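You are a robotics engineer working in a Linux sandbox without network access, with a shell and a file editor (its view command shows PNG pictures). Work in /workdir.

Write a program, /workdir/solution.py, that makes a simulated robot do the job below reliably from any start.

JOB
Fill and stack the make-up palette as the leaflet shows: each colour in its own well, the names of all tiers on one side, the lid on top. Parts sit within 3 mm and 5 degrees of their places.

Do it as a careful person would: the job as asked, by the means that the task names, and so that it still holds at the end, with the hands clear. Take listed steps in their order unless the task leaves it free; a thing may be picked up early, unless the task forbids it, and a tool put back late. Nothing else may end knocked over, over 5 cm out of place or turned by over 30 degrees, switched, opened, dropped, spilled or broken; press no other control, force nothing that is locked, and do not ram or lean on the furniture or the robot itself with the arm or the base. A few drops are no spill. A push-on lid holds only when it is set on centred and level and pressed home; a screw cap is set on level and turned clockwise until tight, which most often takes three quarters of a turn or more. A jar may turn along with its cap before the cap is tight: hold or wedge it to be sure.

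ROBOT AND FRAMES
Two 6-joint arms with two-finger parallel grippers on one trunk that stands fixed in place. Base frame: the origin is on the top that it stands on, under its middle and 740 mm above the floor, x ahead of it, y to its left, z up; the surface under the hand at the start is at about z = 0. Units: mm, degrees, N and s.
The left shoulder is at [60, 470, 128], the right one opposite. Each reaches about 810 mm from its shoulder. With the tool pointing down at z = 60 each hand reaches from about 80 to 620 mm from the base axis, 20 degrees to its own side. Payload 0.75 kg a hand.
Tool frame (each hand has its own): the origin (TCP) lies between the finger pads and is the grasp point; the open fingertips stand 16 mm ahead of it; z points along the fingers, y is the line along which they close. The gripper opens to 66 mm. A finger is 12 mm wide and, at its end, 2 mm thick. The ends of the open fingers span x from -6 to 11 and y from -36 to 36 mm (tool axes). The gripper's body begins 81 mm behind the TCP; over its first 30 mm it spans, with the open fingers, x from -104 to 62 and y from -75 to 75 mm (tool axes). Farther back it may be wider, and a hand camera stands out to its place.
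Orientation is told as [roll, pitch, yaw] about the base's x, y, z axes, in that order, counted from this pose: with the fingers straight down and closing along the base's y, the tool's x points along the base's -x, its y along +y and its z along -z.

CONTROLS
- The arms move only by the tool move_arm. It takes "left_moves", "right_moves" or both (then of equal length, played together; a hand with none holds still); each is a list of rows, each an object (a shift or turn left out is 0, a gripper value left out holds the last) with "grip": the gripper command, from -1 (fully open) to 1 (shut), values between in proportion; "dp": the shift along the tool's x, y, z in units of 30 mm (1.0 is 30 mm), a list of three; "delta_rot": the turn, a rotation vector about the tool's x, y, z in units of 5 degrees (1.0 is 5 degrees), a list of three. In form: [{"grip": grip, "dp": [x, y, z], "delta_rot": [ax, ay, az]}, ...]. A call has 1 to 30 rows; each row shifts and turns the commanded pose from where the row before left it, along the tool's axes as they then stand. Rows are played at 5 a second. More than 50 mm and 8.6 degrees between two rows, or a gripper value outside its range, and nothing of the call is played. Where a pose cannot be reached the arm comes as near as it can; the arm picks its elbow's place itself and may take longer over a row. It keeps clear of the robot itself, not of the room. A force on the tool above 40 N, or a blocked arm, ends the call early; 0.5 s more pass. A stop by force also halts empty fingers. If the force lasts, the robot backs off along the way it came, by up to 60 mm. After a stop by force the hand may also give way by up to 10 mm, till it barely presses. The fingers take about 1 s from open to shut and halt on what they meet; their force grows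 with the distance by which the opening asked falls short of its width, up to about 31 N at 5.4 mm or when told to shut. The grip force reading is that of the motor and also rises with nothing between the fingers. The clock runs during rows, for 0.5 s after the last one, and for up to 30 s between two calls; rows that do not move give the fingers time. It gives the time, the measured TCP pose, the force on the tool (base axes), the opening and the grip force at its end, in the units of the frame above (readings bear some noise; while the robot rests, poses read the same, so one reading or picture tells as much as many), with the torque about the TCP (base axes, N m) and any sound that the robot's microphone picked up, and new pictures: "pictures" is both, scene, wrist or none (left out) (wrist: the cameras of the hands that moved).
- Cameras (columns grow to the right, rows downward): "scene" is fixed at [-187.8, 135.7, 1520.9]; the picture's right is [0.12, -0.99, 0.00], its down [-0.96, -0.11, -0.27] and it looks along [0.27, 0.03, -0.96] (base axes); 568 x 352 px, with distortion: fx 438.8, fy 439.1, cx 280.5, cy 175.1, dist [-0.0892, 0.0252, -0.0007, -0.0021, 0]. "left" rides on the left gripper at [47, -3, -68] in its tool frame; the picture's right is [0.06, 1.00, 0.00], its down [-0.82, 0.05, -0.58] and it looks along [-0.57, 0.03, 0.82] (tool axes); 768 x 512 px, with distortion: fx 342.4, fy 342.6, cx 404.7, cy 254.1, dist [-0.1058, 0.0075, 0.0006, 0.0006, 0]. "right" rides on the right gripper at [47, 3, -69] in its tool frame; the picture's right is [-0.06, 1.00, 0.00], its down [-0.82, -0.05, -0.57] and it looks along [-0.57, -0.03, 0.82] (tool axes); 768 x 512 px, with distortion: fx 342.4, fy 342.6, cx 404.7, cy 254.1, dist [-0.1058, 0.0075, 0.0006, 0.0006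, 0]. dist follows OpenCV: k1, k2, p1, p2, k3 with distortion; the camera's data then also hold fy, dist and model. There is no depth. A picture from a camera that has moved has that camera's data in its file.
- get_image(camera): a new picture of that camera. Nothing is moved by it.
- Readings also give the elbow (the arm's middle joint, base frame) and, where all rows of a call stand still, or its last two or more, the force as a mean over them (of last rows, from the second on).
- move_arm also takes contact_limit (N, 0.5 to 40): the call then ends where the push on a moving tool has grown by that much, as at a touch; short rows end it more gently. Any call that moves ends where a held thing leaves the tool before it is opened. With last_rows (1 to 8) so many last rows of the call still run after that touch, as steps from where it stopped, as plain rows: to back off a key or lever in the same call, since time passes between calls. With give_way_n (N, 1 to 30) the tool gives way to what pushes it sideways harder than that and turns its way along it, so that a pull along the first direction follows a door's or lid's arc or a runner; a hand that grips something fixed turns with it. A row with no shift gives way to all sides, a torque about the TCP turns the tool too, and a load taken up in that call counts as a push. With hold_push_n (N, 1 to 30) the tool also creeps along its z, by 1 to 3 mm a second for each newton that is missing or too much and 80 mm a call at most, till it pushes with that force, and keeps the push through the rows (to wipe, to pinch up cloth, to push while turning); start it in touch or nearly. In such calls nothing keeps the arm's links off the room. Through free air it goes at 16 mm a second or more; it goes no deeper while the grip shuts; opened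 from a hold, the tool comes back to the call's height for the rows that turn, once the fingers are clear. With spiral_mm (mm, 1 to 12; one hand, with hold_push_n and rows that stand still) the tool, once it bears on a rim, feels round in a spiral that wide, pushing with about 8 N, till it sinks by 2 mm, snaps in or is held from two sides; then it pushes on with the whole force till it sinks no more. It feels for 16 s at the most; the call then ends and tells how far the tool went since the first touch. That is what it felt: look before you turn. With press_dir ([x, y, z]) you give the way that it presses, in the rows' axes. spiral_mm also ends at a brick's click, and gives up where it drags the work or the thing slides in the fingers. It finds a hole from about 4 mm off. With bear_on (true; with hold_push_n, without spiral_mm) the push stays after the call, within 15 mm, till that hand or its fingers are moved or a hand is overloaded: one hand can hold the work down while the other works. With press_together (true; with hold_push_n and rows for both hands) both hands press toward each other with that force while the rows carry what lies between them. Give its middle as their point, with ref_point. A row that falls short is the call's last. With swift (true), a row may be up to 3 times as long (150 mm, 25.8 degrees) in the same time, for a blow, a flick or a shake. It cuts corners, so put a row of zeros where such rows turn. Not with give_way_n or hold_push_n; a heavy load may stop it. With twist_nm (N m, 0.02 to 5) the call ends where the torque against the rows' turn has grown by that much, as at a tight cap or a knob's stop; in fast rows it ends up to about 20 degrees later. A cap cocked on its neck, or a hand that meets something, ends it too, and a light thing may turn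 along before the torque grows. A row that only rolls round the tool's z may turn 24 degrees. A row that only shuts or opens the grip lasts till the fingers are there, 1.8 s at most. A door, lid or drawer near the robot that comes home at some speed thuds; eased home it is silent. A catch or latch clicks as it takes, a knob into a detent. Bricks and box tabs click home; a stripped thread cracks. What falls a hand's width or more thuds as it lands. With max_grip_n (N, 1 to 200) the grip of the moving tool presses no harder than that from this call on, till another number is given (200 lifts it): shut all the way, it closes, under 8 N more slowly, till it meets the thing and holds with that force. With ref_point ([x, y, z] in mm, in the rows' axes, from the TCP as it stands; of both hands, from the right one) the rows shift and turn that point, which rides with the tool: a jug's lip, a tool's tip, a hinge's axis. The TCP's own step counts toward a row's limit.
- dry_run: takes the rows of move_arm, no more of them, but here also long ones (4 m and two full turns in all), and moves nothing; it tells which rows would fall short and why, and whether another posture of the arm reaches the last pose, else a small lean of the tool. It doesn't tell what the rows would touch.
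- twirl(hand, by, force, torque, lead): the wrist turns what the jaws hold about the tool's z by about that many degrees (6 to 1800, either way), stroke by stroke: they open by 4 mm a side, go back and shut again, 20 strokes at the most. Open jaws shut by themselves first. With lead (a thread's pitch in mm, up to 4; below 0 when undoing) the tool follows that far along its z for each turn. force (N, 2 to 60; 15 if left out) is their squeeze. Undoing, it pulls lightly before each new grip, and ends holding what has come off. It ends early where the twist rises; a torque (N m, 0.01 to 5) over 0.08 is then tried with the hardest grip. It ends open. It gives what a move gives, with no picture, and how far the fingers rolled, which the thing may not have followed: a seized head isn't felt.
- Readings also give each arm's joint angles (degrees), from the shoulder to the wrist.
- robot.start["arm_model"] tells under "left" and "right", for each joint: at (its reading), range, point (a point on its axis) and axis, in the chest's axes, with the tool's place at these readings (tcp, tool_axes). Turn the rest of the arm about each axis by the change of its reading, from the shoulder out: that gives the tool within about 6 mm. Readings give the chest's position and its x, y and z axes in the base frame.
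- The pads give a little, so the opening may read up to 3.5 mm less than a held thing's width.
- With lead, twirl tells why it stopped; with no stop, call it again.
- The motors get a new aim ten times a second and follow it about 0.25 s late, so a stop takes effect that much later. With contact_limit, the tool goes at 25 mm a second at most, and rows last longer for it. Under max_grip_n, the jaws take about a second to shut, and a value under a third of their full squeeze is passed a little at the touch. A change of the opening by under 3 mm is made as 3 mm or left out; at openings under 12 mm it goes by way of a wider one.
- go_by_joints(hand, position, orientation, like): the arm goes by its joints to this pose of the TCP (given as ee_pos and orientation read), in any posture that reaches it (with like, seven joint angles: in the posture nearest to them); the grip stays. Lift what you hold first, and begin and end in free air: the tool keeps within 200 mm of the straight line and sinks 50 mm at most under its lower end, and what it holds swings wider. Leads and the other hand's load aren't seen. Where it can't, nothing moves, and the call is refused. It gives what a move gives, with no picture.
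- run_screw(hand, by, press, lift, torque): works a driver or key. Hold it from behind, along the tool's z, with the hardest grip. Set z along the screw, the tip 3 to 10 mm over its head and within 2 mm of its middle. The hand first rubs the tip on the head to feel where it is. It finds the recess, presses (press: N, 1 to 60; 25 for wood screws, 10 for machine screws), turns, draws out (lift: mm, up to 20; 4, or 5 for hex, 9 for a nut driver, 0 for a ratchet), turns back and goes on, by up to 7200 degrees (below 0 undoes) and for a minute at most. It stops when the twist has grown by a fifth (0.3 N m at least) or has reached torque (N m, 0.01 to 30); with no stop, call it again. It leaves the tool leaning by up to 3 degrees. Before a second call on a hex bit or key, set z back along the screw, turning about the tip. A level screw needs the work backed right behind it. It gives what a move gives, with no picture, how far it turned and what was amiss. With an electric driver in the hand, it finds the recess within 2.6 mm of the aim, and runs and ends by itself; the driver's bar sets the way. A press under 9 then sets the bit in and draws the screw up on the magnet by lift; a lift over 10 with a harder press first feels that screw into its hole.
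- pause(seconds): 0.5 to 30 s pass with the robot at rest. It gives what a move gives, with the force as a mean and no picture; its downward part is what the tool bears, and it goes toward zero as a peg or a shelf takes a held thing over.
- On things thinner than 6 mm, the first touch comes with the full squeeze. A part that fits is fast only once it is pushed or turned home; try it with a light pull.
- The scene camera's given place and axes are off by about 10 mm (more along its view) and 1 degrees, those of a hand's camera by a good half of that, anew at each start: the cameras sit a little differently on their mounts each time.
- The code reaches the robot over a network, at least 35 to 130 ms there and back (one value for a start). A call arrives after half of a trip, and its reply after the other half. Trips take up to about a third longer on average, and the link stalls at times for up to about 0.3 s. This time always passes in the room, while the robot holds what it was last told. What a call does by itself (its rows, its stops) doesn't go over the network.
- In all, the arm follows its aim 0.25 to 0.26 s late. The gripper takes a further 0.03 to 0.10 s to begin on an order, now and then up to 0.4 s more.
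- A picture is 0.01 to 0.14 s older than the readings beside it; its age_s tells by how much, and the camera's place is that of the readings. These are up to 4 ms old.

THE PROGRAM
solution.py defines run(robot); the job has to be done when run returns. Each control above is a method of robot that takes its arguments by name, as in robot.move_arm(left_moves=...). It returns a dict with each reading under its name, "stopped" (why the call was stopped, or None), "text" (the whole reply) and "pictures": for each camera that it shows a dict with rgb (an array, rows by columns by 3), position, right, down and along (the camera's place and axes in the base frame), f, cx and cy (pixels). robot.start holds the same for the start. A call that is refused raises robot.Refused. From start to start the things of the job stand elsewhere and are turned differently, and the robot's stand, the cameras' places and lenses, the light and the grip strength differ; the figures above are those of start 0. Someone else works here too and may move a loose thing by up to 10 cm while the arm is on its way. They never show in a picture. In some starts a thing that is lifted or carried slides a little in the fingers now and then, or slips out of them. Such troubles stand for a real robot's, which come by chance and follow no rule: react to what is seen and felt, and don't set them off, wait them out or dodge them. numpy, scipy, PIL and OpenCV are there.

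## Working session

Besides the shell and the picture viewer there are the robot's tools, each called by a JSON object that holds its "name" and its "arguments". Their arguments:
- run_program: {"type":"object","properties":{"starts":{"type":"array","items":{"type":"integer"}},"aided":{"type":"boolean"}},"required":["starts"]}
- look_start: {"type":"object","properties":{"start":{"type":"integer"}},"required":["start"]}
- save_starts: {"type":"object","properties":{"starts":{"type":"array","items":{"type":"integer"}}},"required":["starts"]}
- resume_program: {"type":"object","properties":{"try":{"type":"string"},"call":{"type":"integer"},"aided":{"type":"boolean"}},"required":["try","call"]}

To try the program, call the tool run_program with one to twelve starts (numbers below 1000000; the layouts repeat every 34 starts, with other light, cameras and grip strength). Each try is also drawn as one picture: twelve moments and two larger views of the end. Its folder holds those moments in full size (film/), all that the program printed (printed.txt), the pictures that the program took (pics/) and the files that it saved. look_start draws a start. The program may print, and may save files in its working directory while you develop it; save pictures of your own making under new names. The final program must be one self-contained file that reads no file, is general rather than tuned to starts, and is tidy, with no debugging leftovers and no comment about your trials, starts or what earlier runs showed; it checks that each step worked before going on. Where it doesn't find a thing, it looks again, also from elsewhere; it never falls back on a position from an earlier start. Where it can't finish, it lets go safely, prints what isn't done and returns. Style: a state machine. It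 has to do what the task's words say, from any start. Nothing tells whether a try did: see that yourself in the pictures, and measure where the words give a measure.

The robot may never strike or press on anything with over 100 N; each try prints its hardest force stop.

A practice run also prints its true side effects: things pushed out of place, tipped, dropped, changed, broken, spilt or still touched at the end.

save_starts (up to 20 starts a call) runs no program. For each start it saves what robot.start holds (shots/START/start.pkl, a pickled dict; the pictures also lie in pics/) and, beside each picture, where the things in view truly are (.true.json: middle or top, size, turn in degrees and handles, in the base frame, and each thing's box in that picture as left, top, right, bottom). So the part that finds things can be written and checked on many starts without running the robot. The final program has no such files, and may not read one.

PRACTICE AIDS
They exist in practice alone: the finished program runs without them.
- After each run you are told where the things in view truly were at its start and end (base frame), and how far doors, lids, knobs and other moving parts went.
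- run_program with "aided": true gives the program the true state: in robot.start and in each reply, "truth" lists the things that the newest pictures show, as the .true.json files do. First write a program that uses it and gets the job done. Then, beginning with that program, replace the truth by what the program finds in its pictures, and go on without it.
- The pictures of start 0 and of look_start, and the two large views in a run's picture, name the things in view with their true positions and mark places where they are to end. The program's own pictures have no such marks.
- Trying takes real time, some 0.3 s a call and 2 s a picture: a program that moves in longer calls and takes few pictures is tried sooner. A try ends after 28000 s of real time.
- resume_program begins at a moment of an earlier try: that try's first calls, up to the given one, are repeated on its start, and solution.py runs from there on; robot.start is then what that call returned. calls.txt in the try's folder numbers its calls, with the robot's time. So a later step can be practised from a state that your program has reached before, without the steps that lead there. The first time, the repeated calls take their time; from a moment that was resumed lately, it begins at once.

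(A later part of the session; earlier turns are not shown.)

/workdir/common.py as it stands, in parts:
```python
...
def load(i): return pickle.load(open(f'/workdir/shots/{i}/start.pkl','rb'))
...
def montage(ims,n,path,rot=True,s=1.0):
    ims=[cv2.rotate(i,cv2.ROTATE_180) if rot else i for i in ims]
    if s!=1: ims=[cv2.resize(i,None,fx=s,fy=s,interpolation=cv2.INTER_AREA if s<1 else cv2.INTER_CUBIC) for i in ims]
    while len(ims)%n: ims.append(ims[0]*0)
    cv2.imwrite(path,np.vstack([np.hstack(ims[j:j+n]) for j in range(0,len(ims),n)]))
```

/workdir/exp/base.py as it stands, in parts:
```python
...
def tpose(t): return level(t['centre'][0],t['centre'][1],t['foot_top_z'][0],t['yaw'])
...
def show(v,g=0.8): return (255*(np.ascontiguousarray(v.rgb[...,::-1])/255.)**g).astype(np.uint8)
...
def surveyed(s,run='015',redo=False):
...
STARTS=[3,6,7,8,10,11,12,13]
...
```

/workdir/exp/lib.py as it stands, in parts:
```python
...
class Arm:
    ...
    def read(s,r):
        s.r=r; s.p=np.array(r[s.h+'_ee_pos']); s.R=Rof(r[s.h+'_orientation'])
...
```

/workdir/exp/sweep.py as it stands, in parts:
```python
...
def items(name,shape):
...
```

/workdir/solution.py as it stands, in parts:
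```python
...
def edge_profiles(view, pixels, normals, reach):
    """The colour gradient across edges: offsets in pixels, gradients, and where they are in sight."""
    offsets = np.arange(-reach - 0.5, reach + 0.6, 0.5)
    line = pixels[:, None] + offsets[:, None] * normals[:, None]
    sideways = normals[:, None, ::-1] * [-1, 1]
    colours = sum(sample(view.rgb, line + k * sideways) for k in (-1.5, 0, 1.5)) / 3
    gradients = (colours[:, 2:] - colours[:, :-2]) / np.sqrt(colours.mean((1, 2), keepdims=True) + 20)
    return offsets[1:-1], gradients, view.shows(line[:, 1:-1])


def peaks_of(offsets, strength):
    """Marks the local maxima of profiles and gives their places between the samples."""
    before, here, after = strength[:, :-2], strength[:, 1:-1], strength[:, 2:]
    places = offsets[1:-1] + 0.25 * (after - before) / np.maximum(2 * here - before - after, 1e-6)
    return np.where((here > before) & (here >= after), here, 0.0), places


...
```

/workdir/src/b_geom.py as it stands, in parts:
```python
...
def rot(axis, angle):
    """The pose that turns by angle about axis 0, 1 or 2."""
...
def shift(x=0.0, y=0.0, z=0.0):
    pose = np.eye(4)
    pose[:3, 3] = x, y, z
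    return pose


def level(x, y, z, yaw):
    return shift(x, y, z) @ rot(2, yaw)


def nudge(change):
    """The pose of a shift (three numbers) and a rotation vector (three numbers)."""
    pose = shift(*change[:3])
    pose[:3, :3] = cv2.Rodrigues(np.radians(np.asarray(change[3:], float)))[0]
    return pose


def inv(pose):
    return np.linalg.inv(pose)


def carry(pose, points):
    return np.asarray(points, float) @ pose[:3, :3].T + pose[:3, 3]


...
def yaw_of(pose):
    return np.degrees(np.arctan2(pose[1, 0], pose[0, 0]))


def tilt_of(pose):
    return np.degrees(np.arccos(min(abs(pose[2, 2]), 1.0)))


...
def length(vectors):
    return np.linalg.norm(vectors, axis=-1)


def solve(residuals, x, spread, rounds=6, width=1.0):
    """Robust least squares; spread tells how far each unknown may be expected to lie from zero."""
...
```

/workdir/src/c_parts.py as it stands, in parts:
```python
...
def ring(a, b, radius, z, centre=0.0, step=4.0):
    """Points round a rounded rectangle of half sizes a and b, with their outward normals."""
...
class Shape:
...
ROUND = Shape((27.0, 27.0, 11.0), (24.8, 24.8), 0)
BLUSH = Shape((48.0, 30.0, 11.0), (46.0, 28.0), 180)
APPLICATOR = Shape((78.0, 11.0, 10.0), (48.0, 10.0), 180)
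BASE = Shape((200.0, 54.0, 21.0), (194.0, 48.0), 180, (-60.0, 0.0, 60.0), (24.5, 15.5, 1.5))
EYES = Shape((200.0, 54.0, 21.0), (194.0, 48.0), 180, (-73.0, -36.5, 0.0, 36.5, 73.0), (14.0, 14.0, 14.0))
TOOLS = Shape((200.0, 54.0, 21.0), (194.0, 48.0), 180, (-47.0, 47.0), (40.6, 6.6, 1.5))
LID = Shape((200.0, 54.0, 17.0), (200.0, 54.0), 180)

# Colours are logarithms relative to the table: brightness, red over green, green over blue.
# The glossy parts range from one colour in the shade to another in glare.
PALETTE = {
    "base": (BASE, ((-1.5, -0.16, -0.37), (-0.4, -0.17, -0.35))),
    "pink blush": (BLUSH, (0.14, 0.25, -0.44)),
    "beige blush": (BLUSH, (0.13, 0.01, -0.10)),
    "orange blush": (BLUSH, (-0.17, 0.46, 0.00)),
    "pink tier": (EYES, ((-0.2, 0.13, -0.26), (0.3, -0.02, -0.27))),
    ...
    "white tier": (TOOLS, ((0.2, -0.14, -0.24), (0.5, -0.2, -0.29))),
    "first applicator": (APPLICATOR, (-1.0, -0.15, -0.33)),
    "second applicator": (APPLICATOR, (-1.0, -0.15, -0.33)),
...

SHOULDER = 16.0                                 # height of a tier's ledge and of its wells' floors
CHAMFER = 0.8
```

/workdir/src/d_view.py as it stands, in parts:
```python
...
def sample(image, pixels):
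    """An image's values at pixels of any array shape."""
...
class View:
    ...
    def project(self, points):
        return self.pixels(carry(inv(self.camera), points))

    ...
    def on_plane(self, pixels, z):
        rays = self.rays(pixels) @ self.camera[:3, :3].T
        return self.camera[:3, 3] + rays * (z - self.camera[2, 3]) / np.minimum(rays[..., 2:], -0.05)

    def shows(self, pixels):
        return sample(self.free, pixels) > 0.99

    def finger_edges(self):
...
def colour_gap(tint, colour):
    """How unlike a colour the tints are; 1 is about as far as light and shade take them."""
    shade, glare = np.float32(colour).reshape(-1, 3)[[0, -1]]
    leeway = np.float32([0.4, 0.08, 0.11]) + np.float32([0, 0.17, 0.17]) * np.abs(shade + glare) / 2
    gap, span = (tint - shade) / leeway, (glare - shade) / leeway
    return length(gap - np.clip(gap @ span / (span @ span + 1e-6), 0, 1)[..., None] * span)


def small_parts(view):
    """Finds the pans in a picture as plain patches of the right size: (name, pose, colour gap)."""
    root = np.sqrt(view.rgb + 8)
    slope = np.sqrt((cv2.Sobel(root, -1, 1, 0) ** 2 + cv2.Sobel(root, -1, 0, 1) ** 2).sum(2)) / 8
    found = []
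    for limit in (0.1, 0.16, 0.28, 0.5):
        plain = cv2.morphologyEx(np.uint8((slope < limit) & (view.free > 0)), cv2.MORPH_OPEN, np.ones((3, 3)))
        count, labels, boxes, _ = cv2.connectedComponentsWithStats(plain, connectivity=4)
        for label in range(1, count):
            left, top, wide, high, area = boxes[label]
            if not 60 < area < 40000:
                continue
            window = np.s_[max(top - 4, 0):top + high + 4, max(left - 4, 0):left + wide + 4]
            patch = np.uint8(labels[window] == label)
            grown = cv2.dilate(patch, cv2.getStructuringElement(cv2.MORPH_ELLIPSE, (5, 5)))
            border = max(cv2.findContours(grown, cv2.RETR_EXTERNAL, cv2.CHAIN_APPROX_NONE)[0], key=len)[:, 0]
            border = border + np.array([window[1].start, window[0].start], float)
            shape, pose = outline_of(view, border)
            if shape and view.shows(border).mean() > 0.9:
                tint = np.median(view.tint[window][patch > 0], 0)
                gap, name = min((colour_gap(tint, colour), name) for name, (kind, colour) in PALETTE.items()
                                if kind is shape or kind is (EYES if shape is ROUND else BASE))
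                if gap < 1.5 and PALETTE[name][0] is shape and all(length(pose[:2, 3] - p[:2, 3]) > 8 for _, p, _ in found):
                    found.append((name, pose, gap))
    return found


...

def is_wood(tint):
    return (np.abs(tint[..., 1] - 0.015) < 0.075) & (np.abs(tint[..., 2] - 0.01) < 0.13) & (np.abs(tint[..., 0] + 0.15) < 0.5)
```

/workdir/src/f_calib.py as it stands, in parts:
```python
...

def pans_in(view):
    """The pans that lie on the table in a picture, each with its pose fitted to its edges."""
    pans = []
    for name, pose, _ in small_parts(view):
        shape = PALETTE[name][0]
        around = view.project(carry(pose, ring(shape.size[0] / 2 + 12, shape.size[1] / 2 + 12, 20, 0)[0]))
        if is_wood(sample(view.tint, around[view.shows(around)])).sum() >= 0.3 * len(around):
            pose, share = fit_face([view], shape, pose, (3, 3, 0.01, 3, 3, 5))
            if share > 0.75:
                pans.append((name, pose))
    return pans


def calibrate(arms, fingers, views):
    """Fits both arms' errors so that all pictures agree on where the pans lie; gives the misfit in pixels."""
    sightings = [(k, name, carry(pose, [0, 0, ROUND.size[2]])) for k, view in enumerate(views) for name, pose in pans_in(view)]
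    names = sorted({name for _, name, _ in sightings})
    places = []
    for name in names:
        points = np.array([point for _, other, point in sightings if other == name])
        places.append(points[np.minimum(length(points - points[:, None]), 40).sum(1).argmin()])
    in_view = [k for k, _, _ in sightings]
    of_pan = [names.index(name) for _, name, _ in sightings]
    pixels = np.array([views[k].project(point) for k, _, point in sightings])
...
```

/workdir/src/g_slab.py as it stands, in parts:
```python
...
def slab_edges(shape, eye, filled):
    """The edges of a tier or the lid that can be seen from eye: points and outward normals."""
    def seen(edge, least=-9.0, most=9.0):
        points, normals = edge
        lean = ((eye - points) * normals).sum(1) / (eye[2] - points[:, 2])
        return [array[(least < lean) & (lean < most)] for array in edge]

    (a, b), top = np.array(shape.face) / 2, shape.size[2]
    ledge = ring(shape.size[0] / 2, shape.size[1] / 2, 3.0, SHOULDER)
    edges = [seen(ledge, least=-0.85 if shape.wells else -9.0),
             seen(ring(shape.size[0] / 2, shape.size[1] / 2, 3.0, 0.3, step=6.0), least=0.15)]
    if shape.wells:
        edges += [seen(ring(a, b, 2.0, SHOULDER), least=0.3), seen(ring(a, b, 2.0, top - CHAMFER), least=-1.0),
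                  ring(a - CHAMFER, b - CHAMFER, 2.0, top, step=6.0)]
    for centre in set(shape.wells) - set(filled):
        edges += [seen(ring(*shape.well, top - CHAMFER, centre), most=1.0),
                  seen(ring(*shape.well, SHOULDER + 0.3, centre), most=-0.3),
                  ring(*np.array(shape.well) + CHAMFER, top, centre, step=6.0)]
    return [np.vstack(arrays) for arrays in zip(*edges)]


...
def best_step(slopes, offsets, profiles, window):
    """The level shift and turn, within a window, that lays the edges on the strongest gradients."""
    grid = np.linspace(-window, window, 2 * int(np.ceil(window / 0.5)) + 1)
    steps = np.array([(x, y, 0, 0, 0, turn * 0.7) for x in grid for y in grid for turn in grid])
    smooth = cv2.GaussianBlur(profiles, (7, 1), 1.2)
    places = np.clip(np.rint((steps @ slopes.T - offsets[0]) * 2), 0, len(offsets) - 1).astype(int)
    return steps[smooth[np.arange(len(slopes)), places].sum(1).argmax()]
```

```bash
cd /workdir; cp -r src /tmp/src_c3; python - <<'E'
import re
p='src/c_parts.py'; s=open(p).read()
s=s.replace('''APPLICATOR = Shape((78.0, 11.0, 10.0), (48.0, 10.0), 180)''','''APPLICATOR = Shape((77.6, 10.8, 11.4), (44.8, 10.8), 180)''')
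s=s.replace('''LID = Shape((200.0, 54.0, 17.0), (200.0, 54.0), 180)
''','''LID = Shape((200.0, 54.0, 17.0), (200.0, 54.0), 180)
PANS, SLABS = (ROUND, BLUSH), (BASE, EYES, TOOLS, LID)
SHOULDER = 16.0                                 # height of a tier's ledge and of its wells' floors
CHAMFER = 0.8
''')
s=s.replace('''(APPLICATOR, (-1.0, -0.15, -0.33))''','''(APPLICATOR, ((-1.15, -0.14, -0.33), (-0.25, -0.11, -0.28)))''')
s=s[:s.index("\nSHOULDER = 16.0",s.index('PALETTE = {'))]+'''SPONGE = (0.07, 0.26, -0.41)                    # the colour of an applicator's tips


def shape_of(name):
    return PALETTE[name][0]


def place_of(name):
    """The tier that a part goes on, and the part's pose on it."""
    before = list(PALETTE)[:list(PALETTE).index(name)]
    tier = [other for other in before if shape_of(other) in SLABS][-1]
    along = 0.0 if shape_of(name) in SLABS else shape_of(tier).wells[len(before) - before.index(tier) - 1]
    return tier, shift(along, 0, SHOULDER)
'''
s=s.replace('''# Colours are logarithms''','''# The parts in the leaflet's order; a tier's wells are filled from the left, facing its name.
# Colours are logarithms''')
open(p,'w').write(s)
E
cat > src/e_edges.py <<'E'

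# ------------------------------------------------------------------------------------------- edges

def image_normals(view, points, tangents):
    pixels = view.project(points)
    along = view.project(points + 0.1 * tangents) - pixels
    return pixels, along[:, ::-1] * [-1, 1] / np.maximum(length(along), 1e-9)[:, None]


def edge_profiles(view, pixels, normals, reach):
    """The colour gradient across edges: offsets in pixels, gradients, and where they are in sight."""
    offsets = np.arange(-reach - 0.5, reach + 0.6, 0.5)
    line = pixels[:, None] + offsets[:, None] * normals[:, None]
    sideways = normals[:, None, ::-1] * [-1, 1]
    colours = sum(sample(view.rgb, line + k * sideways) for k in (-1.5, 0, 1.5)) / 3
    gradients = (colours[:, 2:] - colours[:, :-2]) / np.sqrt(colours.mean((1, 2), keepdims=True) + 20)
    return offsets[1:-1], gradients, view.shows(line[:, 1:-1])


def peaks_of(offsets, strength):
    """Marks the local maxima of profiles and gives their places between the samples."""
    before, here, after = strength[:, :-2], strength[:, 1:-1], strength[:, 2:]
    places = offsets[1:-1] + 0.25 * (after - before) / np.maximum(2 * here - before - after, 1e-6)
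    return np.where((here > before) & (here >= after), here, 0.0), places


def fit_face(views, shape, pose, reach, spread):
    """Fits the border of a pan's coloured top, within reach; spread is the doubt in the six ways of nudge.

    Gives the pose and the share of the whole border that was found where the pose has it."""
    a, b = np.array(shape.face) / 2
    points, outward = ring(a, b, b if shape is ROUND else 1.0, 0, step=2.0)
    top = pose @ shift(z=shape.size[2])
    tangents = np.cross([0, 0, 1], outward) @ top[:3, :3].T
    x = np.zeros(6)

    def misfit(x):
        return np.concatenate([((view.project(carry(top @ nudge(x), points)) - edges) * normals).sum(1)[good] / 0.5
                               for view, edges, normals, good in found])

    for window in (reach, reach / 2, 1.0):
        found = []
        for view in views:
            scale = view.focal[0] / length(top[:3, 3] - view.camera[:3, 3])
            pixels, normals = image_normals(view, carry(top @ nudge(x), points), tangents)
            offsets, gradients, shown = edge_profiles(view, pixels, normals, np.ceil(window * scale + 1.5))
            strength, places = peaks_of(offsets, length(gradients))
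            strength *= shown[:, 1:-1]
            clear = strength > np.maximum(0.22, 0.35 * strength.max(1, keepdims=True))
            edges = pixels + places[np.arange(len(points)), clear.argmax(1)][:, None] * normals
            found.append((view, edges, normals, clear.any(1) & view.shows(pixels)))
        if len(misfit(x)) < 8:
            return pose, 0.0
        x = solve(misfit, x, spread, width=1.5)
    return top @ nudge(x) @ shift(z=-shape.size[2]), (np.abs(misfit(x)) < 2).sum() / len(points) / len(views)


def slab_edges(shape, eye, filled):
    """The edges of a tier or the lid that can be seen from eye: points and outward normals."""
    def seen(edge, least=-9.0, most=9.0):
        points, normals = edge
        lean = ((eye - points) * normals).sum(1) / (eye[2] - points[:, 2])
        return [array[(least < lean) & (lean < most)] for array in edge]

    (a, b), top = np.array(shape.face) / 2, shape.size[2]
    ledge = ring(shape.size[0] / 2, shape.size[1] / 2, 3.0, SHOULDER)
    edges = [seen(ledge, least=-0.85 if shape.wells else -9.0),
             seen(ring(shape.size[0] / 2, shape.size[1] / 2, 3.0, 0.3, step=6.0), least=0.15)]
    if shape.wells:
        edges += [seen(ring(a, b, 2.0, SHOULDER), least=0.3), seen(ring(a, b, 2.0, top - CHAMFER), least=-1.0),
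                  ring(a - CHAMFER, b - CHAMFER, 2.0, top, step=6.0)]
    for centre in set(shape.wells) - set(filled):
        edges += [seen(ring(*shape.well, top - CHAMFER, centre), most=1.0),
                  seen(ring(*shape.well, SHOULDER + 0.3, centre), most=-0.3),
                  ring(*np.array(shape.well) + CHAMFER, top, centre, step=6.0)]
    return [np.vstack(arrays) for arrays in zip(*edges)]


def applicator_edges(eye):
    """The outline of an applicator's handle and of its two tips as seen from eye."""
    def outline(a, b, radius):
        points, normals = ring(a, b, radius, middle, step=1.5)
        lean = ((eye - points) * normals).sum(1, keepdims=True) / (eye[2] - middle)
        rounding = radius * ((normals - lean * [0, 0, 1]) / np.hypot(1, lean) - normals)
        return points + rounding - np.sign(lean) * [0, 0, middle - radius], normals, lean[:, 0]

    middle = APPLICATOR.size[2] / 2
    handle, outward, lean = outline(*np.array(APPLICATOR.face) / 2, 2.3)
    tips, around, _ = outline(APPLICATOR.size[0] / 2, 5.2, 3.3)
    clear, beyond = (np.abs(outward[:, 0]) < 0.5) | (lean < -0.1), np.abs(tips[:, 0]) > 27
    return np.vstack([handle[clear], tips[beyond]]), np.vstack([outward[clear], around[beyond]])


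def best_step(slopes, offsets, profiles, window):
    """The level shift and turn, within a window, that lays the edges on the strongest gradients."""
    grid = np.linspace(-window, window, 2 * int(np.ceil(window / 0.5)) + 1)
    steps = np.array([(x, y, 0, 0, 0, turn * 0.7) for x in grid for y in grid for turn in grid])
    smooth = cv2.GaussianBlur(profiles, (7, 1), 1.2)
    places = np.clip(np.rint((steps @ slopes.T - offsets[0]) * 2), 0, len(offsets) - 1).astype(int)
    return steps[smooth[np.arange(len(slopes)), places].sum(1).argmax()]


def fit_edges(views, shape, pose, reach, spread, filled=(), screens=()):
    """Fits a tier, the lid or an applicator to the edges in pictures, as fit_face does a pan.

    filled are the wells in use, and screens are the shapes and poses of parts in front.
    Gives the pose and the share of the edges in sight that were found."""
    change, spread = np.zeros(6), np.array(spread, float)
    for window in (reach, 1.0):
        slopes, profiles = [], []
        now = pose @ nudge(change)
        for view in views:
            eye = carry(inv(now), view.camera[:3, 3])
            points, outward = applicator_edges(eye) if shape is APPLICATOR else slab_edges(shape, eye, filled)
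            pixels, normals = image_normals(view, carry(now, points), np.cross([0, 0, 1], outward) @ now[:3, :3].T)
            use = view.shows(pixels, screens)
            slopes.append(np.transpose([((view.project(carry(now @ nudge(d), points)) - pixels) * normals).sum(1)[use] * 10
                                        for d in np.eye(6) / 10]))
            offsets, gradients, shown = edge_profiles(view, pixels[use], normals[use], np.ceil(window * 6))
            profiles.append(np.sqrt(np.minimum(length(gradients), 2.0) * shown + 0.03))
        slopes, profiles = np.vstack(slopes), np.vstack(profiles).astype(np.float32)
        if len(slopes) < 30:
            return pose, 0.0
        few = slice(None, None, len(slopes) // 400 + 1)
        step = best_step(slopes[few], offsets, profiles[few], window)
        strength, places = peaks_of(offsets, profiles)
        weight = np.maximum(strength - 0.35, 0)
        for blur in (1.5, 1.0, 0.8, 0.7, 0.7, 0.7):
            gaps = places - (slopes @ step)[:, None]
            pull = weight * np.exp(-0.5 * (gaps / blur) ** 2)
            trust = pull.sum(1) / (pull.sum(1) + 0.15)
            gap = (pull * gaps).sum(1) / (pull.sum(1) + 1e-9)
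            information = (slopes.T * trust) @ slopes / 4 + np.diag(spread ** -2)
            step += np.linalg.solve(information, slopes.T @ (trust * gap) / 4 - (change + step) / spread ** 2)
        change += step
    return pose @ nudge(change), trust.mean()
E
python - <<'E'
p='/workdir/src/d_view.py'; s=open(p).read()
s=s.replace('''    def shows(self, pixels):
        return sample(self.free, pixels) > 0.99
''','''    def shows(self, pixels, screens=()):
        """Which pixels are hidden neither by the gripper nor by screens, the shapes and poses of parts."""
        free = self.free.copy() if screens else self.free
        for shape, pose in screens:
            a, b, height = np.array(shape.size) / [2, 2, 1] + [1, 1, 0.5]
            rim = ring(a, b, b if shape is ROUND else 1.0, 0)[0]
            corners = self.project(carry(pose, np.vstack([rim, rim + [0, 0, height]])))
            cv2.fillConvexPoly(free, cv2.convexHull(np.int32(corners)), 0)
        return sample(free, pixels) > 0.99
''')
i=s.index('def small_parts'); open('/tmp/old_small.py','w').write(s[i:])
s=s[:i]+'''def is_wood(tint):
    return (np.abs(tint[..., 1] - 0.015) < 0.075) & (np.abs(tint[..., 2] - 0.01) < 0.13) & (np.abs(tint[..., 0] + 0.15) < 0.5)
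'''
open(p,'w').write(s)
E
```

```text
(no output)
```

```bash
cd /workdir; git -C /workdir status >/dev/null 2>&1; mv src/f_calib.py src/g_calib.py; rm src/g_slab.py; cat > src/f_find.py <<'E'

# ----------------------------------------------------------------------------------- finding parts

def plain_patches(view):
    """The small plain patches of a picture: the pixels of their borders, and their tints."""
    root = np.sqrt(view.rgb + 8)
    slope = np.sqrt((cv2.Sobel(root, -1, 1, 0) ** 2 + cv2.Sobel(root, -1, 0, 1) ** 2).sum(2)) / 8
    for limit in (0.1, 0.16, 0.28, 0.5):
        plain = cv2.morphologyEx(np.uint8((slope < limit) & (view.free > 0)), cv2.MORPH_OPEN, np.ones((3, 3)))
        count, labels, boxes, _ = cv2.connectedComponentsWithStats(plain, connectivity=4)
        for label in range(1, count):
            left, top, wide, high, area = boxes[label]
            if 60 < area < 40000:
                window = np.s_[max(top - 4, 0):top + high + 4, max(left - 4, 0):left + wide + 4]
                patch = np.uint8(labels[window] == label)
                grown = cv2.dilate(patch, cv2.getStructuringElement(cv2.MORPH_ELLIPSE, (5, 5)))
                border = max(cv2.findContours(grown, cv2.RETR_EXTERNAL, cv2.CHAIN_APPROX_NONE)[0], key=len)[:, 0]
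                border = border + np.array([window[1].start, window[0].start], float)
                if view.shows(border).mean() > 0.9:
                    yield border, np.median(view.tint[window][patch > 0], 0)


def pan_within(view, border):
    """The shape of a pan whose top has this border in the picture, and its pose; or two Nones."""
    eye, height = view.camera[:3, 3], ROUND.size[2]
    points = view.on_plane(border, height)
    if length(points - eye).max() > min(560.0, 3.0 * eye[2]):
        return None, None
    flat = np.float32(points[:, :2])
    middle, (long, short), yaw = cv2.minAreaRect(flat)
    if long < short:
        long, short, yaw = short, long, yaw + 90
    fill = cv2.contourArea(flat) / max(long * short, 1.0)
    if long < 1.25 * short and 0.72 < fill < 0.87:
        shape = ROUND
    elif 1.35 * short < long < 2.0 * short and fill > 0.85:
        shape = BLUSH
    else:
        return None, None
    top = eye + (np.r_[middle, height] - eye) * shape.face[0] / long
    return shape, level(*top - [0, 0, height], yaw)


def pan_named(tint, shape):
    """The pan of this shape that has the tint; None if none has, or if it is rather that of an empty well."""
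    gap, name = min((colour_gap(tint, colour), name) for name, (kind, colour) in PALETTE.items()
                    if kind in (shape, EYES if shape is ROUND else BASE))
    return name if gap < 1.5 and shape_of(name) is shape else None


def pans_in(view, highest=0.0):
    """The names and poses of the pans in a picture that lie no higher than highest; their size tells their height."""
    eye, pans = view.camera[:3, 3], []
    for border, tint in plain_patches(view):
        shape, pose = pan_within(view, border)
        name = shape and -0.3 * eye[2] < pose[2, 3] < highest + 0.2 * eye[2] and pan_named(tint, shape)
        if name and all(other != name for other, _ in pans):
            pose, share = fit_face([view], shape, pose, 2.5, (3, 3, 10, 3, 3, 5))
            if share > 0.75:
                pans.append((name, pose))
    return pans


def on_table(view, name, pose):
    """A pan's pose, moved along the line of sight till it lies on the table."""
    height = shape_of(name).size[2]
    return level(*view.on_plane(view.project(carry(pose, [0, 0, height])), height)[:2], 0, yaw_of(pose))


class Map:
    """What several pictures show on a level plane, cell by cell."""

    CELL = 3.0

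    def __init__(self, views, z, low=(-90.0, -640.0), high=(780.0, 780.0)):
        self.low = np.array(low)
        xs, ys = (np.arange(a, b, self.CELL) for a, b in zip(low, high))
        self.points = np.stack(np.broadcast_arrays(xs[None], ys[:, None], z), -1)
        self.layers = []
        for view in views:
            slant = (view.camera[2, 3] - z) / length(self.points - view.camera[:3, 3])
            near = slant > 0.35
            pixels = view.project(self.points[near])
            shown = view.shows(pixels)
            near[near] = shown
            self.layers.append((near, slant[near] ** 2, sample(view.tint, pixels[shown])))

    def votes(self, test):
        """From -1 where no picture passes the test to 1 where all do; 0 where none shows the cell."""
        votes, weights = np.zeros((2, *self.points.shape[:2]), np.float32)
        for cells, weight, tint in self.layers:
            votes[cells] += np.where(test(tint), weight, -weight)
            weights[cells] += weight
        return votes / (weights + 0.02)

    def coloured(self, colour):
        return self.votes(lambda tint: (colour_gap(tint, colour) < 1.3) & ~is_wood(tint))

    def places(self, name, count):
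        """The best few places for a slab or an applicator: (score, x, y, yaw)."""
        own, wood = self.coloured(PALETTE[name][1]), self.votes(is_wood)
        if shape_of(name) is APPLICATOR:
            return self._match([(own, (0, 0), (20, 4.6), 0.3), (self.coloured(SPONGE), (28, 99), (38, 4.6), 0.4),
                                (own, (42, 9), (48, 15), -0.15), (wood, (42, 9), (48, 15), 0.15)], 51, 5.0, count)
        return self._match([(own, (0, 0), (99, 26), 0.5),
                            (own, (103, 30), (112, 39), -0.25), (wood, (103, 30), (112, 39), 0.25)], 120, 3.0, count)

    def _match(self, frames, reach, step, count):
        """frames are votes, the inner and outer half sizes of the area in which they count, and a weight."""
        grid = np.meshgrid(*[np.arange(-reach, reach + 1, self.CELL)] * 2)
        best, yaws = np.full((2, *self.points.shape[:2]), -1.0)
        for yaw in np.arange(0, 180, step):
            along, across = np.abs(np.einsum("ij,jkl->ikl", rot(2, -yaw)[:2, :2], grid))
            score = 0
            for votes, inner, outer, weight in frames:
                kernel = np.float32((along < outer[0]) & (across < outer[1]) & ~((along < inner[0]) & (across < inner[1])))
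                score = score + cv2.filter2D(votes, -1, kernel * weight / kernel.sum(), borderType=cv2.BORDER_CONSTANT)
            yaws[score > best] = yaw
            best = np.maximum(best, score)
        found = []
        for _ in range(count):
            cell = np.unravel_index(best.argmax(), best.shape)
            found.append((best[cell], *self.points[cell][:2], yaws[cell]))
            best[length(self.points - self.points[cell]) < 20] = -1
        return found
E
python - <<'E'
p='/workdir/src/g_calib.py'; s=open(p).read()
i=s.index('def pans_in'); j=s.index('def calibrate')
s=s[:i]+'''def pans_on_wood(view):
    """The pans in a picture that lie on the bare table."""
    for name, pose in pans_in(view):
        pose, (a, b, _) = on_table(view, name, pose), shape_of(name).size
        around = view.project(carry(pose, ring(a / 2 + 12, b / 2 + 12, 20, 0)[0]))
        if is_wood(sample(view.tint, around[view.shows(around)])).sum() >= 0.3 * len(around):
            yield name, pose


'''+s[j:]
s=s.replace('for name, pose in pans_in(view)]','for name, pose in pans_on_wood(view)]')
open(p,'w').write(s)
E
cd exp; cat > t27.py <<'E'
from base import *
A=pickle.load(open('../v/apps.pkl','rb')); Z=[]
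for s in STARTS:
    arms,views,T=surveyed(s); t0=time.time(); S={}
    for v in views:
        for n,p in pans_in(v,80): S.setdefault(n,[]).append((on_table(v,n,p),p[2,3],length(v.camera[:3,3]-p[:3,3]),tilt_of(p)))
    t1=time.time(); bad=[]
    for n,L in S.items():
        P=np.array([l[0][:2,3] for l in L]); m=P[np.minimum(length(P-P[:,None]),10).sum(1).argmin()]
        for l in L:
            if length(l[0][:2,3]-m)<4: Z.append(l[1:])
            else: bad.append((n,l[0][:2,3].round(),m.round(),round(l[1]),round(l[2])))
    print(s,len(S),min(len(L) for L in S.values()),sum(len(L) for L in S.values()),'t',round(t1-t0,1),*bad,sep='\n  ' if bad else ' ')
    ch=Map(views,6); t0=time.time(); F=ch.places('first applicator',4)
    for sc,x,y,yaw in F:
        P=level(x,y,0,yaw); W=sorted([v for v in views if v.shows(v.project(P[:3,3]))],key=lambda v:length(v.camera[:3,3]-P[:3,3]))[:3]
        P2,q=fit_edges(W,APPLICATOR,P,4,(4,4,.01,.01,.01,4)) if W else (P,0)
        print('   app',round(sc,2),round(x),round(y),yaw,'fit',(inv(P)@P2)[:2,3],round(q,2),'near',min(length(a[:2,3]-P2[:2,3]) for a in A[s]).round())
    ch=Map(views,20); print('   slabs',[[round(f[0],2) for f in ch.places(n,1)] for n in PALETTE if shape_of(n) in SLABS],round(time.time()-t0,1))
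    del views,ch
Z=np.array(Z)
for a,b in ((0,170),(170,220),(220,300),(300,400),(400,600)):
    k=(Z[:,1]>a)&(Z[:,1]<=b); print(a,b,k.sum(),np.percentile(Z[k,0],[0,5,50,95,100]),np.percentile(Z[k,2],[50,100]))
E
timeout 560 python t27.py
```

```text
3
  13
  6
  129
  t
  6.9
  ('green pan', array([841., 191.]), array([139., 222.]), -35, 625)
  ('silver pan', array([779., 263.]), array([ 556., -158.]), 52, 377)
   app 0.87 471 5 70.0 fit [-0.01  0.21] 0.69 near 1.0
   app 0.86 444 -91 155.0 fit [2.36 0.5 ] 0.74 near 2.0
   app 0.23 438 -52 50.0 fit [-1.23 -0.43] 0.33 near 38.0
   app 0.22 -72 -604 20.0 fit [-3.53  4.63] 0.29 near 728.0
   slabs [[np.float64(0.84)], [np.float64(0.86)], [np.float64(0.86)], [np.float64(0.88)], [np.float64(0.88)]] 7.7
6
  13
  6
  120
  t
  6.5
  ('silver pan', array([460., 285.]), array([403.,   7.]), 31, 364)
   app 0.88 420 -124 85.0 fit [-0.74  1.49] 0.69 near 1.0
   app 0.82 420 -217 5.0 fit [-1.35  1.28] 0.64 near 1.0
   app 0.25 402 -187 65.0 fit [-0.98 -0.59] 0.35 near 33.0
   app 0.24 432 -184 120.0 fit [-0.49  0.24] 0.35 near 33.0
   slabs [[np.float64(0.87)], [np.float64(0.73)], [np.float64(0.8)], [np.float64(0.89)], [np.float64(0.88)]] 8.0
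7 13 5 121 t 5.9
   app 0.87 393 -121 105.0 fit [2.01 1.02] 0.71 near 1.0
   app 0.79 408 -265 165.0 fit [ 0.87 -1.57] 0.7 near 1.0
   app 0.22 -69 -580 15.0 fit [0.37 4.39] 0.26 near 571.0
   app 0.2 -75 -601 30.0 fit [-1.55  0.16] 0.38 near 591.0
   slabs [[np.float64(0.87)], [np.float64(0.8)], [np.float64(0.87)], [np.float64(0.9)], [np.float64(0.88)]] 6.8
8
  13
  2
  119
  t
  5.9
  ('black pan', array([ 725., -248.]), array([197., -65.]), -11, 481)
  ('silver pan', array([ 96., 275.]), array([ 362., -437.]), 21, 310)
  ('silver pan', array([118.,  25.]), array([ 362., -437.]), -9, 391)
  ('silver pan', array([125., 288.]), array([ 362., -437.]), -59, 476)
  ('silver pan', array([116.,  24.]), array([ 362., -437.]), 36, 308)
  ('silver pan', array([117.,  24.]), array([ 362., -437.]), 22, 281)
  ('silver pan', array([119.,  23.]), array([ 362., -437.]), -13, 430)
  ('silver pan', array([117.,  24.]), array([ 362., -437.]), 10, 323)
  ('cream pan', array([186., 320.]), array([117.,  24.]), 12, 540)
   app 0.76 441 -49 10.0 fit [-2.07  0.53] 0.66 near 2.0
   app 0.68 195 -136 0.0 fit [-0.35 -0.62] 0.59 near 1.0
   app 0.19 87 569 0.0 fit [-3.87 -2.39] 0.32 near 14.0
   app 0.14 69 773 20.0 fit [ 0.92 -0.4 ] 0.26 near 208.0
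   slabs [[np.float64(0.84)], [np.float64(0.19)], [np.float64(0.7)], [np.float64(0.89)], [np.float64(0.82)]] 7.9
10
  13
  5
  118
  t
  6.7
  ('silver pan', array([-92., -65.]), array([ 173., -289.]), -67, 623)
   app 0.87 420 -544 70.0 fit [2.18 0.96] 0.64 near 1.0
   app 0.82 531 -154 95.0 fit [ 2.38 -0.69] 0.61 near 2.0
   app 0.24 774 -619 75.0 fit [ 3.83 -3.21] 0.51 near 365.0
   app 0.23 -75 -625 40.0 fit [-3.26 -4.91] 0.39 near 503.0
   slabs [[np.float64(0.85)], [np.float64(0.84)], [np.float64(0.83)], [np.float64(0.89)], [np.float64(0.84)]] 7.7
11
  13
  4
  112
  t
  6.2
  ('black pan', array([338.,  71.]), array([416.,   5.]), -83, 483)
   app 0.83 216 62 130.0 fit [-0.97 -1.55] 0.78 near 0.0
   app 0.75 618 -196 5.0 fit [-1.11  0.81] 0.72 near 1.0
   app 0.26 84 -628 145.0 fit [0.39 2.35] 0.4 near 690.0
   app 0.23 -72 -577 165.0 fit [-5.87 -4.32] 0.41 near 697.0
   slabs [[np.float64(0.86)], [np.float64(0.81)], [np.float64(0.82)], [np.float64(0.95)], [np.float64(0.87)]] 7.8
12 13 6 122 t 6.6
   app 0.71 441 -286 160.0 fit [ 1.03 -0.69] 0.69 near 1.0
   app 0.7 495 -46 10.0 fit [-0.62  1.4 ] 0.69 near 1.0
   app 0.21 -57 620 50.0 fit [-2.55 -0.77] 0.4 near 863.0
   app 0.21 0 -634 160.0 fit [0.93 3.36] 0.31 near 566.0
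   slabs [[np.float64(0.87)], [np.float64(0.85)], [np.float64(0.84)], [np.float64(0.87)], [np.float64(0.81)]] 8.4
13
  13
  5
  114
  t
  7.0
  ('silver pan', array([704., 246.]), array([421., -54.]), 21, 410)
  ('cream pan', array([421., -53.]), array([183., 364.]), 22, 318)
   app 0.89 432 -262 100.0 fit [0.46 1.39] 0.68 near 1.0
   app 0.79 552 -148 110.0 fit [3.46 1.18] 0.71 near 1.0
   app 0.23 -54 608 160.0 fit [-1.56 -5.77] 0.4 near 968.0
   app 0.23 -78 608 50.0 fit [-5.04 -1.27] 0.45 near 979.0
   slabs [[np.float64(0.83)], [np.float64(0.85)], [np.float64(0.83)], [np.float64(0.87)], [np.float64(0.85)]] 8.0Traceback (most recent call last):
  File "/workdir/exp/t27.py", line 23, in <module>
    k=(Z[:,1]>a)&(Z[:,1]<=b); print(a,b,k.sum(),np.percentile(Z[k,0],[0,5,50,95,100]),np.percentile(Z[k,2],[50,100]))
                                                ~~~~~~~~~~~~~^^^^^^^^^^^^^^^^^^^^^^^^
    return _quantile_unchecked(
        a, q, axis, out, overwrite_input, method, keepdims, weights)
    return _ureduce(a,
                    func=_quantile_ureduce_func,
    ...<5 lines>...
                    overwrite_input=overwrite_input,
                    method=method)
    r = func(a, **kwargs)
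    result = _quantile(arr,
                       quantiles=q,
    ...<2 lines>...
                       out=out,
                       weights=wgt)
    slices_having_nans = np.isnan(arr[-1, ...])
                                  ~~~^^^^^^^^^
IndexError: index -1 is out of bounds for axis 0 with size 0
```

```bash
cd /workdir/exp; cat > t28.py <<'E'
from base import *
R=[]
for s in STARTS:
    arms,views,T=surveyed(s)
    for k,v in enumerate(views):
        for n,p in pans_in(v,0):
            P=on_table(v,n,p); sh=shape_of(n)
            tn=min(T,key=lambda m:length(np.array(T[m]['centre'][:2])-P[:2,3]))
            if length(np.array(T[tn]['centre'][:2])-P[:2,3])>9: continue
            t=np.median(sample(v.tint,v.project(carry(P,ring(7,7,7,11,step=2)[0]))),0)
            px=v.project(carry(P,ring(sh.size[0]/2+14,sh.size[1]/2+14,20,0,step=2)[0])); w=sample(v.tint,px[v.shows(px)]); w=w[is_wood(w)]
            if len(w)<5: continue
            R.append((s,tn,n,t,np.median(w,0),p[2,3],length(v.camera[:3,3]-p[:3,3]),tilt_of(p),(v.camera[2,3]-11)/length(v.camera[:3,3]-p[:3,3])))
    if s==8:
        ch=Map(views,20); im=np.dstack([ch.coloured(PALETTE['pink tier'][1]),ch.votes(is_wood),ch.votes(lambda t:colour_gap(t,PALETTE['pink tier'][1])<1.3)])
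        P=tpose(T['pink tier']); print(T['pink tier'])
        W=sorted(views,key=lambda v:length(v.camera[:3,3]-P[:3,3]))[:6]
        for v in W:
            px=v.project(carry(P,ring(90,20,2,21)[0])); print(v.arm.hand,[k for k,u in enumerate(views) if u is v],np.percentile(sample(v.tint,px[v.shows(px)]),[20,50,80],axis=0).ravel() if v.shows(px).any() else None)
        montage([show(v) for v in W],3,'../v/m.png',rot=False,s=0.6)
        cv2.imwrite('../v/m2.png',cv2.resize(np.uint8(127+127*im).transpose(1,0,2)[::-1,::-1],None,fx=2,fy=2))
    del views
pickle.dump(R,open('../v/tints.pkl','wb'))
Z=np.array([r[5:8] for r in R])
for a,b in ((0,220),(220,300),(300,400),(400,700)):
    k=(Z[:,1]>a)&(Z[:,1]<=b); print(a,b,k.sum(),np.percentile(Z[k,0],[0,5,50,95,100]),np.percentile(Z[k,2],[50,100]))
for n in PALETTE:
    L=[r for r in R if r[1]==n]
    if not L: continue
    t=np.array([r[3] for r in L]); w=np.array([r[4] for r in L])
    print(f'{n:13s}',len(L),'wrong',sum(r[2]!=n for r in L),np.median(t,0),t.std(0),'local',np.median(t-w,0),(t-w).std(0),'range',(t-w)[:,0].min().round(2),(t-w)[:,0].max().round(2))
E
timeout 560 python t28.py
```

```text
{'name': 'pink palette tier', 'centre': [125.0, 288.0, 11.0], 'size': [200.0, 54.0, 21.0], 'yaw': 26.0, 'tilt': 0, 'foot_top_z': [0.0, 21.0]}
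left [1] None
left [6] None
left [8] [ 0.23 -0.2  -0.3   0.24 -0.2  -0.29  0.24 -0.2  -0.28]
left [2] [ 0.2  -0.17 -0.33  0.23 -0.17 -0.33  0.23 -0.15 -0.28]
left [14] [ 0.3  -0.23 -0.32  0.31 -0.23 -0.32  0.32 -0.21 -0.28]
right [19] None
0 220 46 [-7.56 -3.71 -0.38  9.29 13.32] [0.95 5.27]
220 300 151 [-16.65 -10.03  -1.61  16.15  27.94] [1.11 5.49]
300 400 335 [-39.72 -28.48  -5.58  17.62  39.95] [1.79 7.56]
400 700 410 [-82.21 -62.36 -19.07   2.41  36.41] [ 2.75 11.62]
pink blush    79 wrong 0 [ 0.13  0.24 -0.41] [0.05 0.05 0.02] local [ 0.18  0.24 -0.43] [0.05 0.05 0.03] range 0.06 0.31
beige blush   74 wrong 0 [ 0.12  0.01 -0.07] [0.04 0.02 0.01] local [ 0.17  0.   -0.09] [0.05 0.03 0.03] range 0.05 0.28
orange blush  69 wrong 0 [-0.15  0.42  0.01] [0.06 0.08 0.02] local [-0.09  0.41 -0.  ] [0.04 0.08 0.03] range -0.21 -0.02
pink tier     1 wrong 1 [ 0.21 -0.17 -0.27] [0. 0. 0.] local [ 0.31 -0.17 -0.2 ] [0. 0. 0.] range 0.31 0.31
cream pan     61 wrong 4 [ 0.32 -0.16 -0.19] [0.05 0.03 0.04] local [ 0.33 -0.16 -0.2 ] [0.06 0.03 0.04] range 0.2 0.42
yellow pan    65 wrong 0 [-0.1  -0.    0.76] [0.08 0.03 0.11] local [-0.1  -0.01  0.76] [0.04 0.03 0.1 ] range -0.17 0.0
orange pan    71 wrong 0 [-0.27  0.4   0.44] [0.06 0.06 0.06] local [-0.24  0.39  0.42] [0.04 0.07 0.06] range -0.37 -0.17
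red pan       69 wrong 0 [-0.61  0.99 -0.39] [0.07 0.02 0.02] local [-0.61  0.98 -0.4 ] [0.03 0.02 0.03] range -0.69 -0.5
brown pan     77 wrong 0 [-0.67  0.18 -0.07] [0.07 0.01 0.01] local [-0.68  0.18 -0.07] [0.03 0.01 0.02] range -0.75 -0.61
silver pan    80 wrong 1 [ 0.11 -0.16 -0.32] [0.12 0.02 0.01] local [ 0.15 -0.17 -0.33] [0.09 0.02 0.03] range 0.04 0.38
green pan     79 wrong 0 [-0.33 -0.76  0.28] [0.06 0.02 0.01] local [-0.33 -0.76  0.28] [0.05 0.03 0.03] range -0.46 -0.23
blue pan      65 wrong 0 [-0.28 -0.64 -0.86] [0.06 0.02 0.03] local [-0.25 -0.65 -0.88] [0.04 0.03 0.06] range -0.33 -0.17
purple pan    73 wrong 0 [-0.21  0.36 -1.02] [0.06 0.01 0.02] local [-0.19  0.36 -1.04] [0.04 0.02 0.04] range -0.29 -0.08
black pan     79 wrong 0 [-0.94 -0.15 -0.32] [0.07 0.01 0.01] local [-0.94 -0.15 -0.32] [0.05 0.02 0.03] range -1.04 -0.75
```

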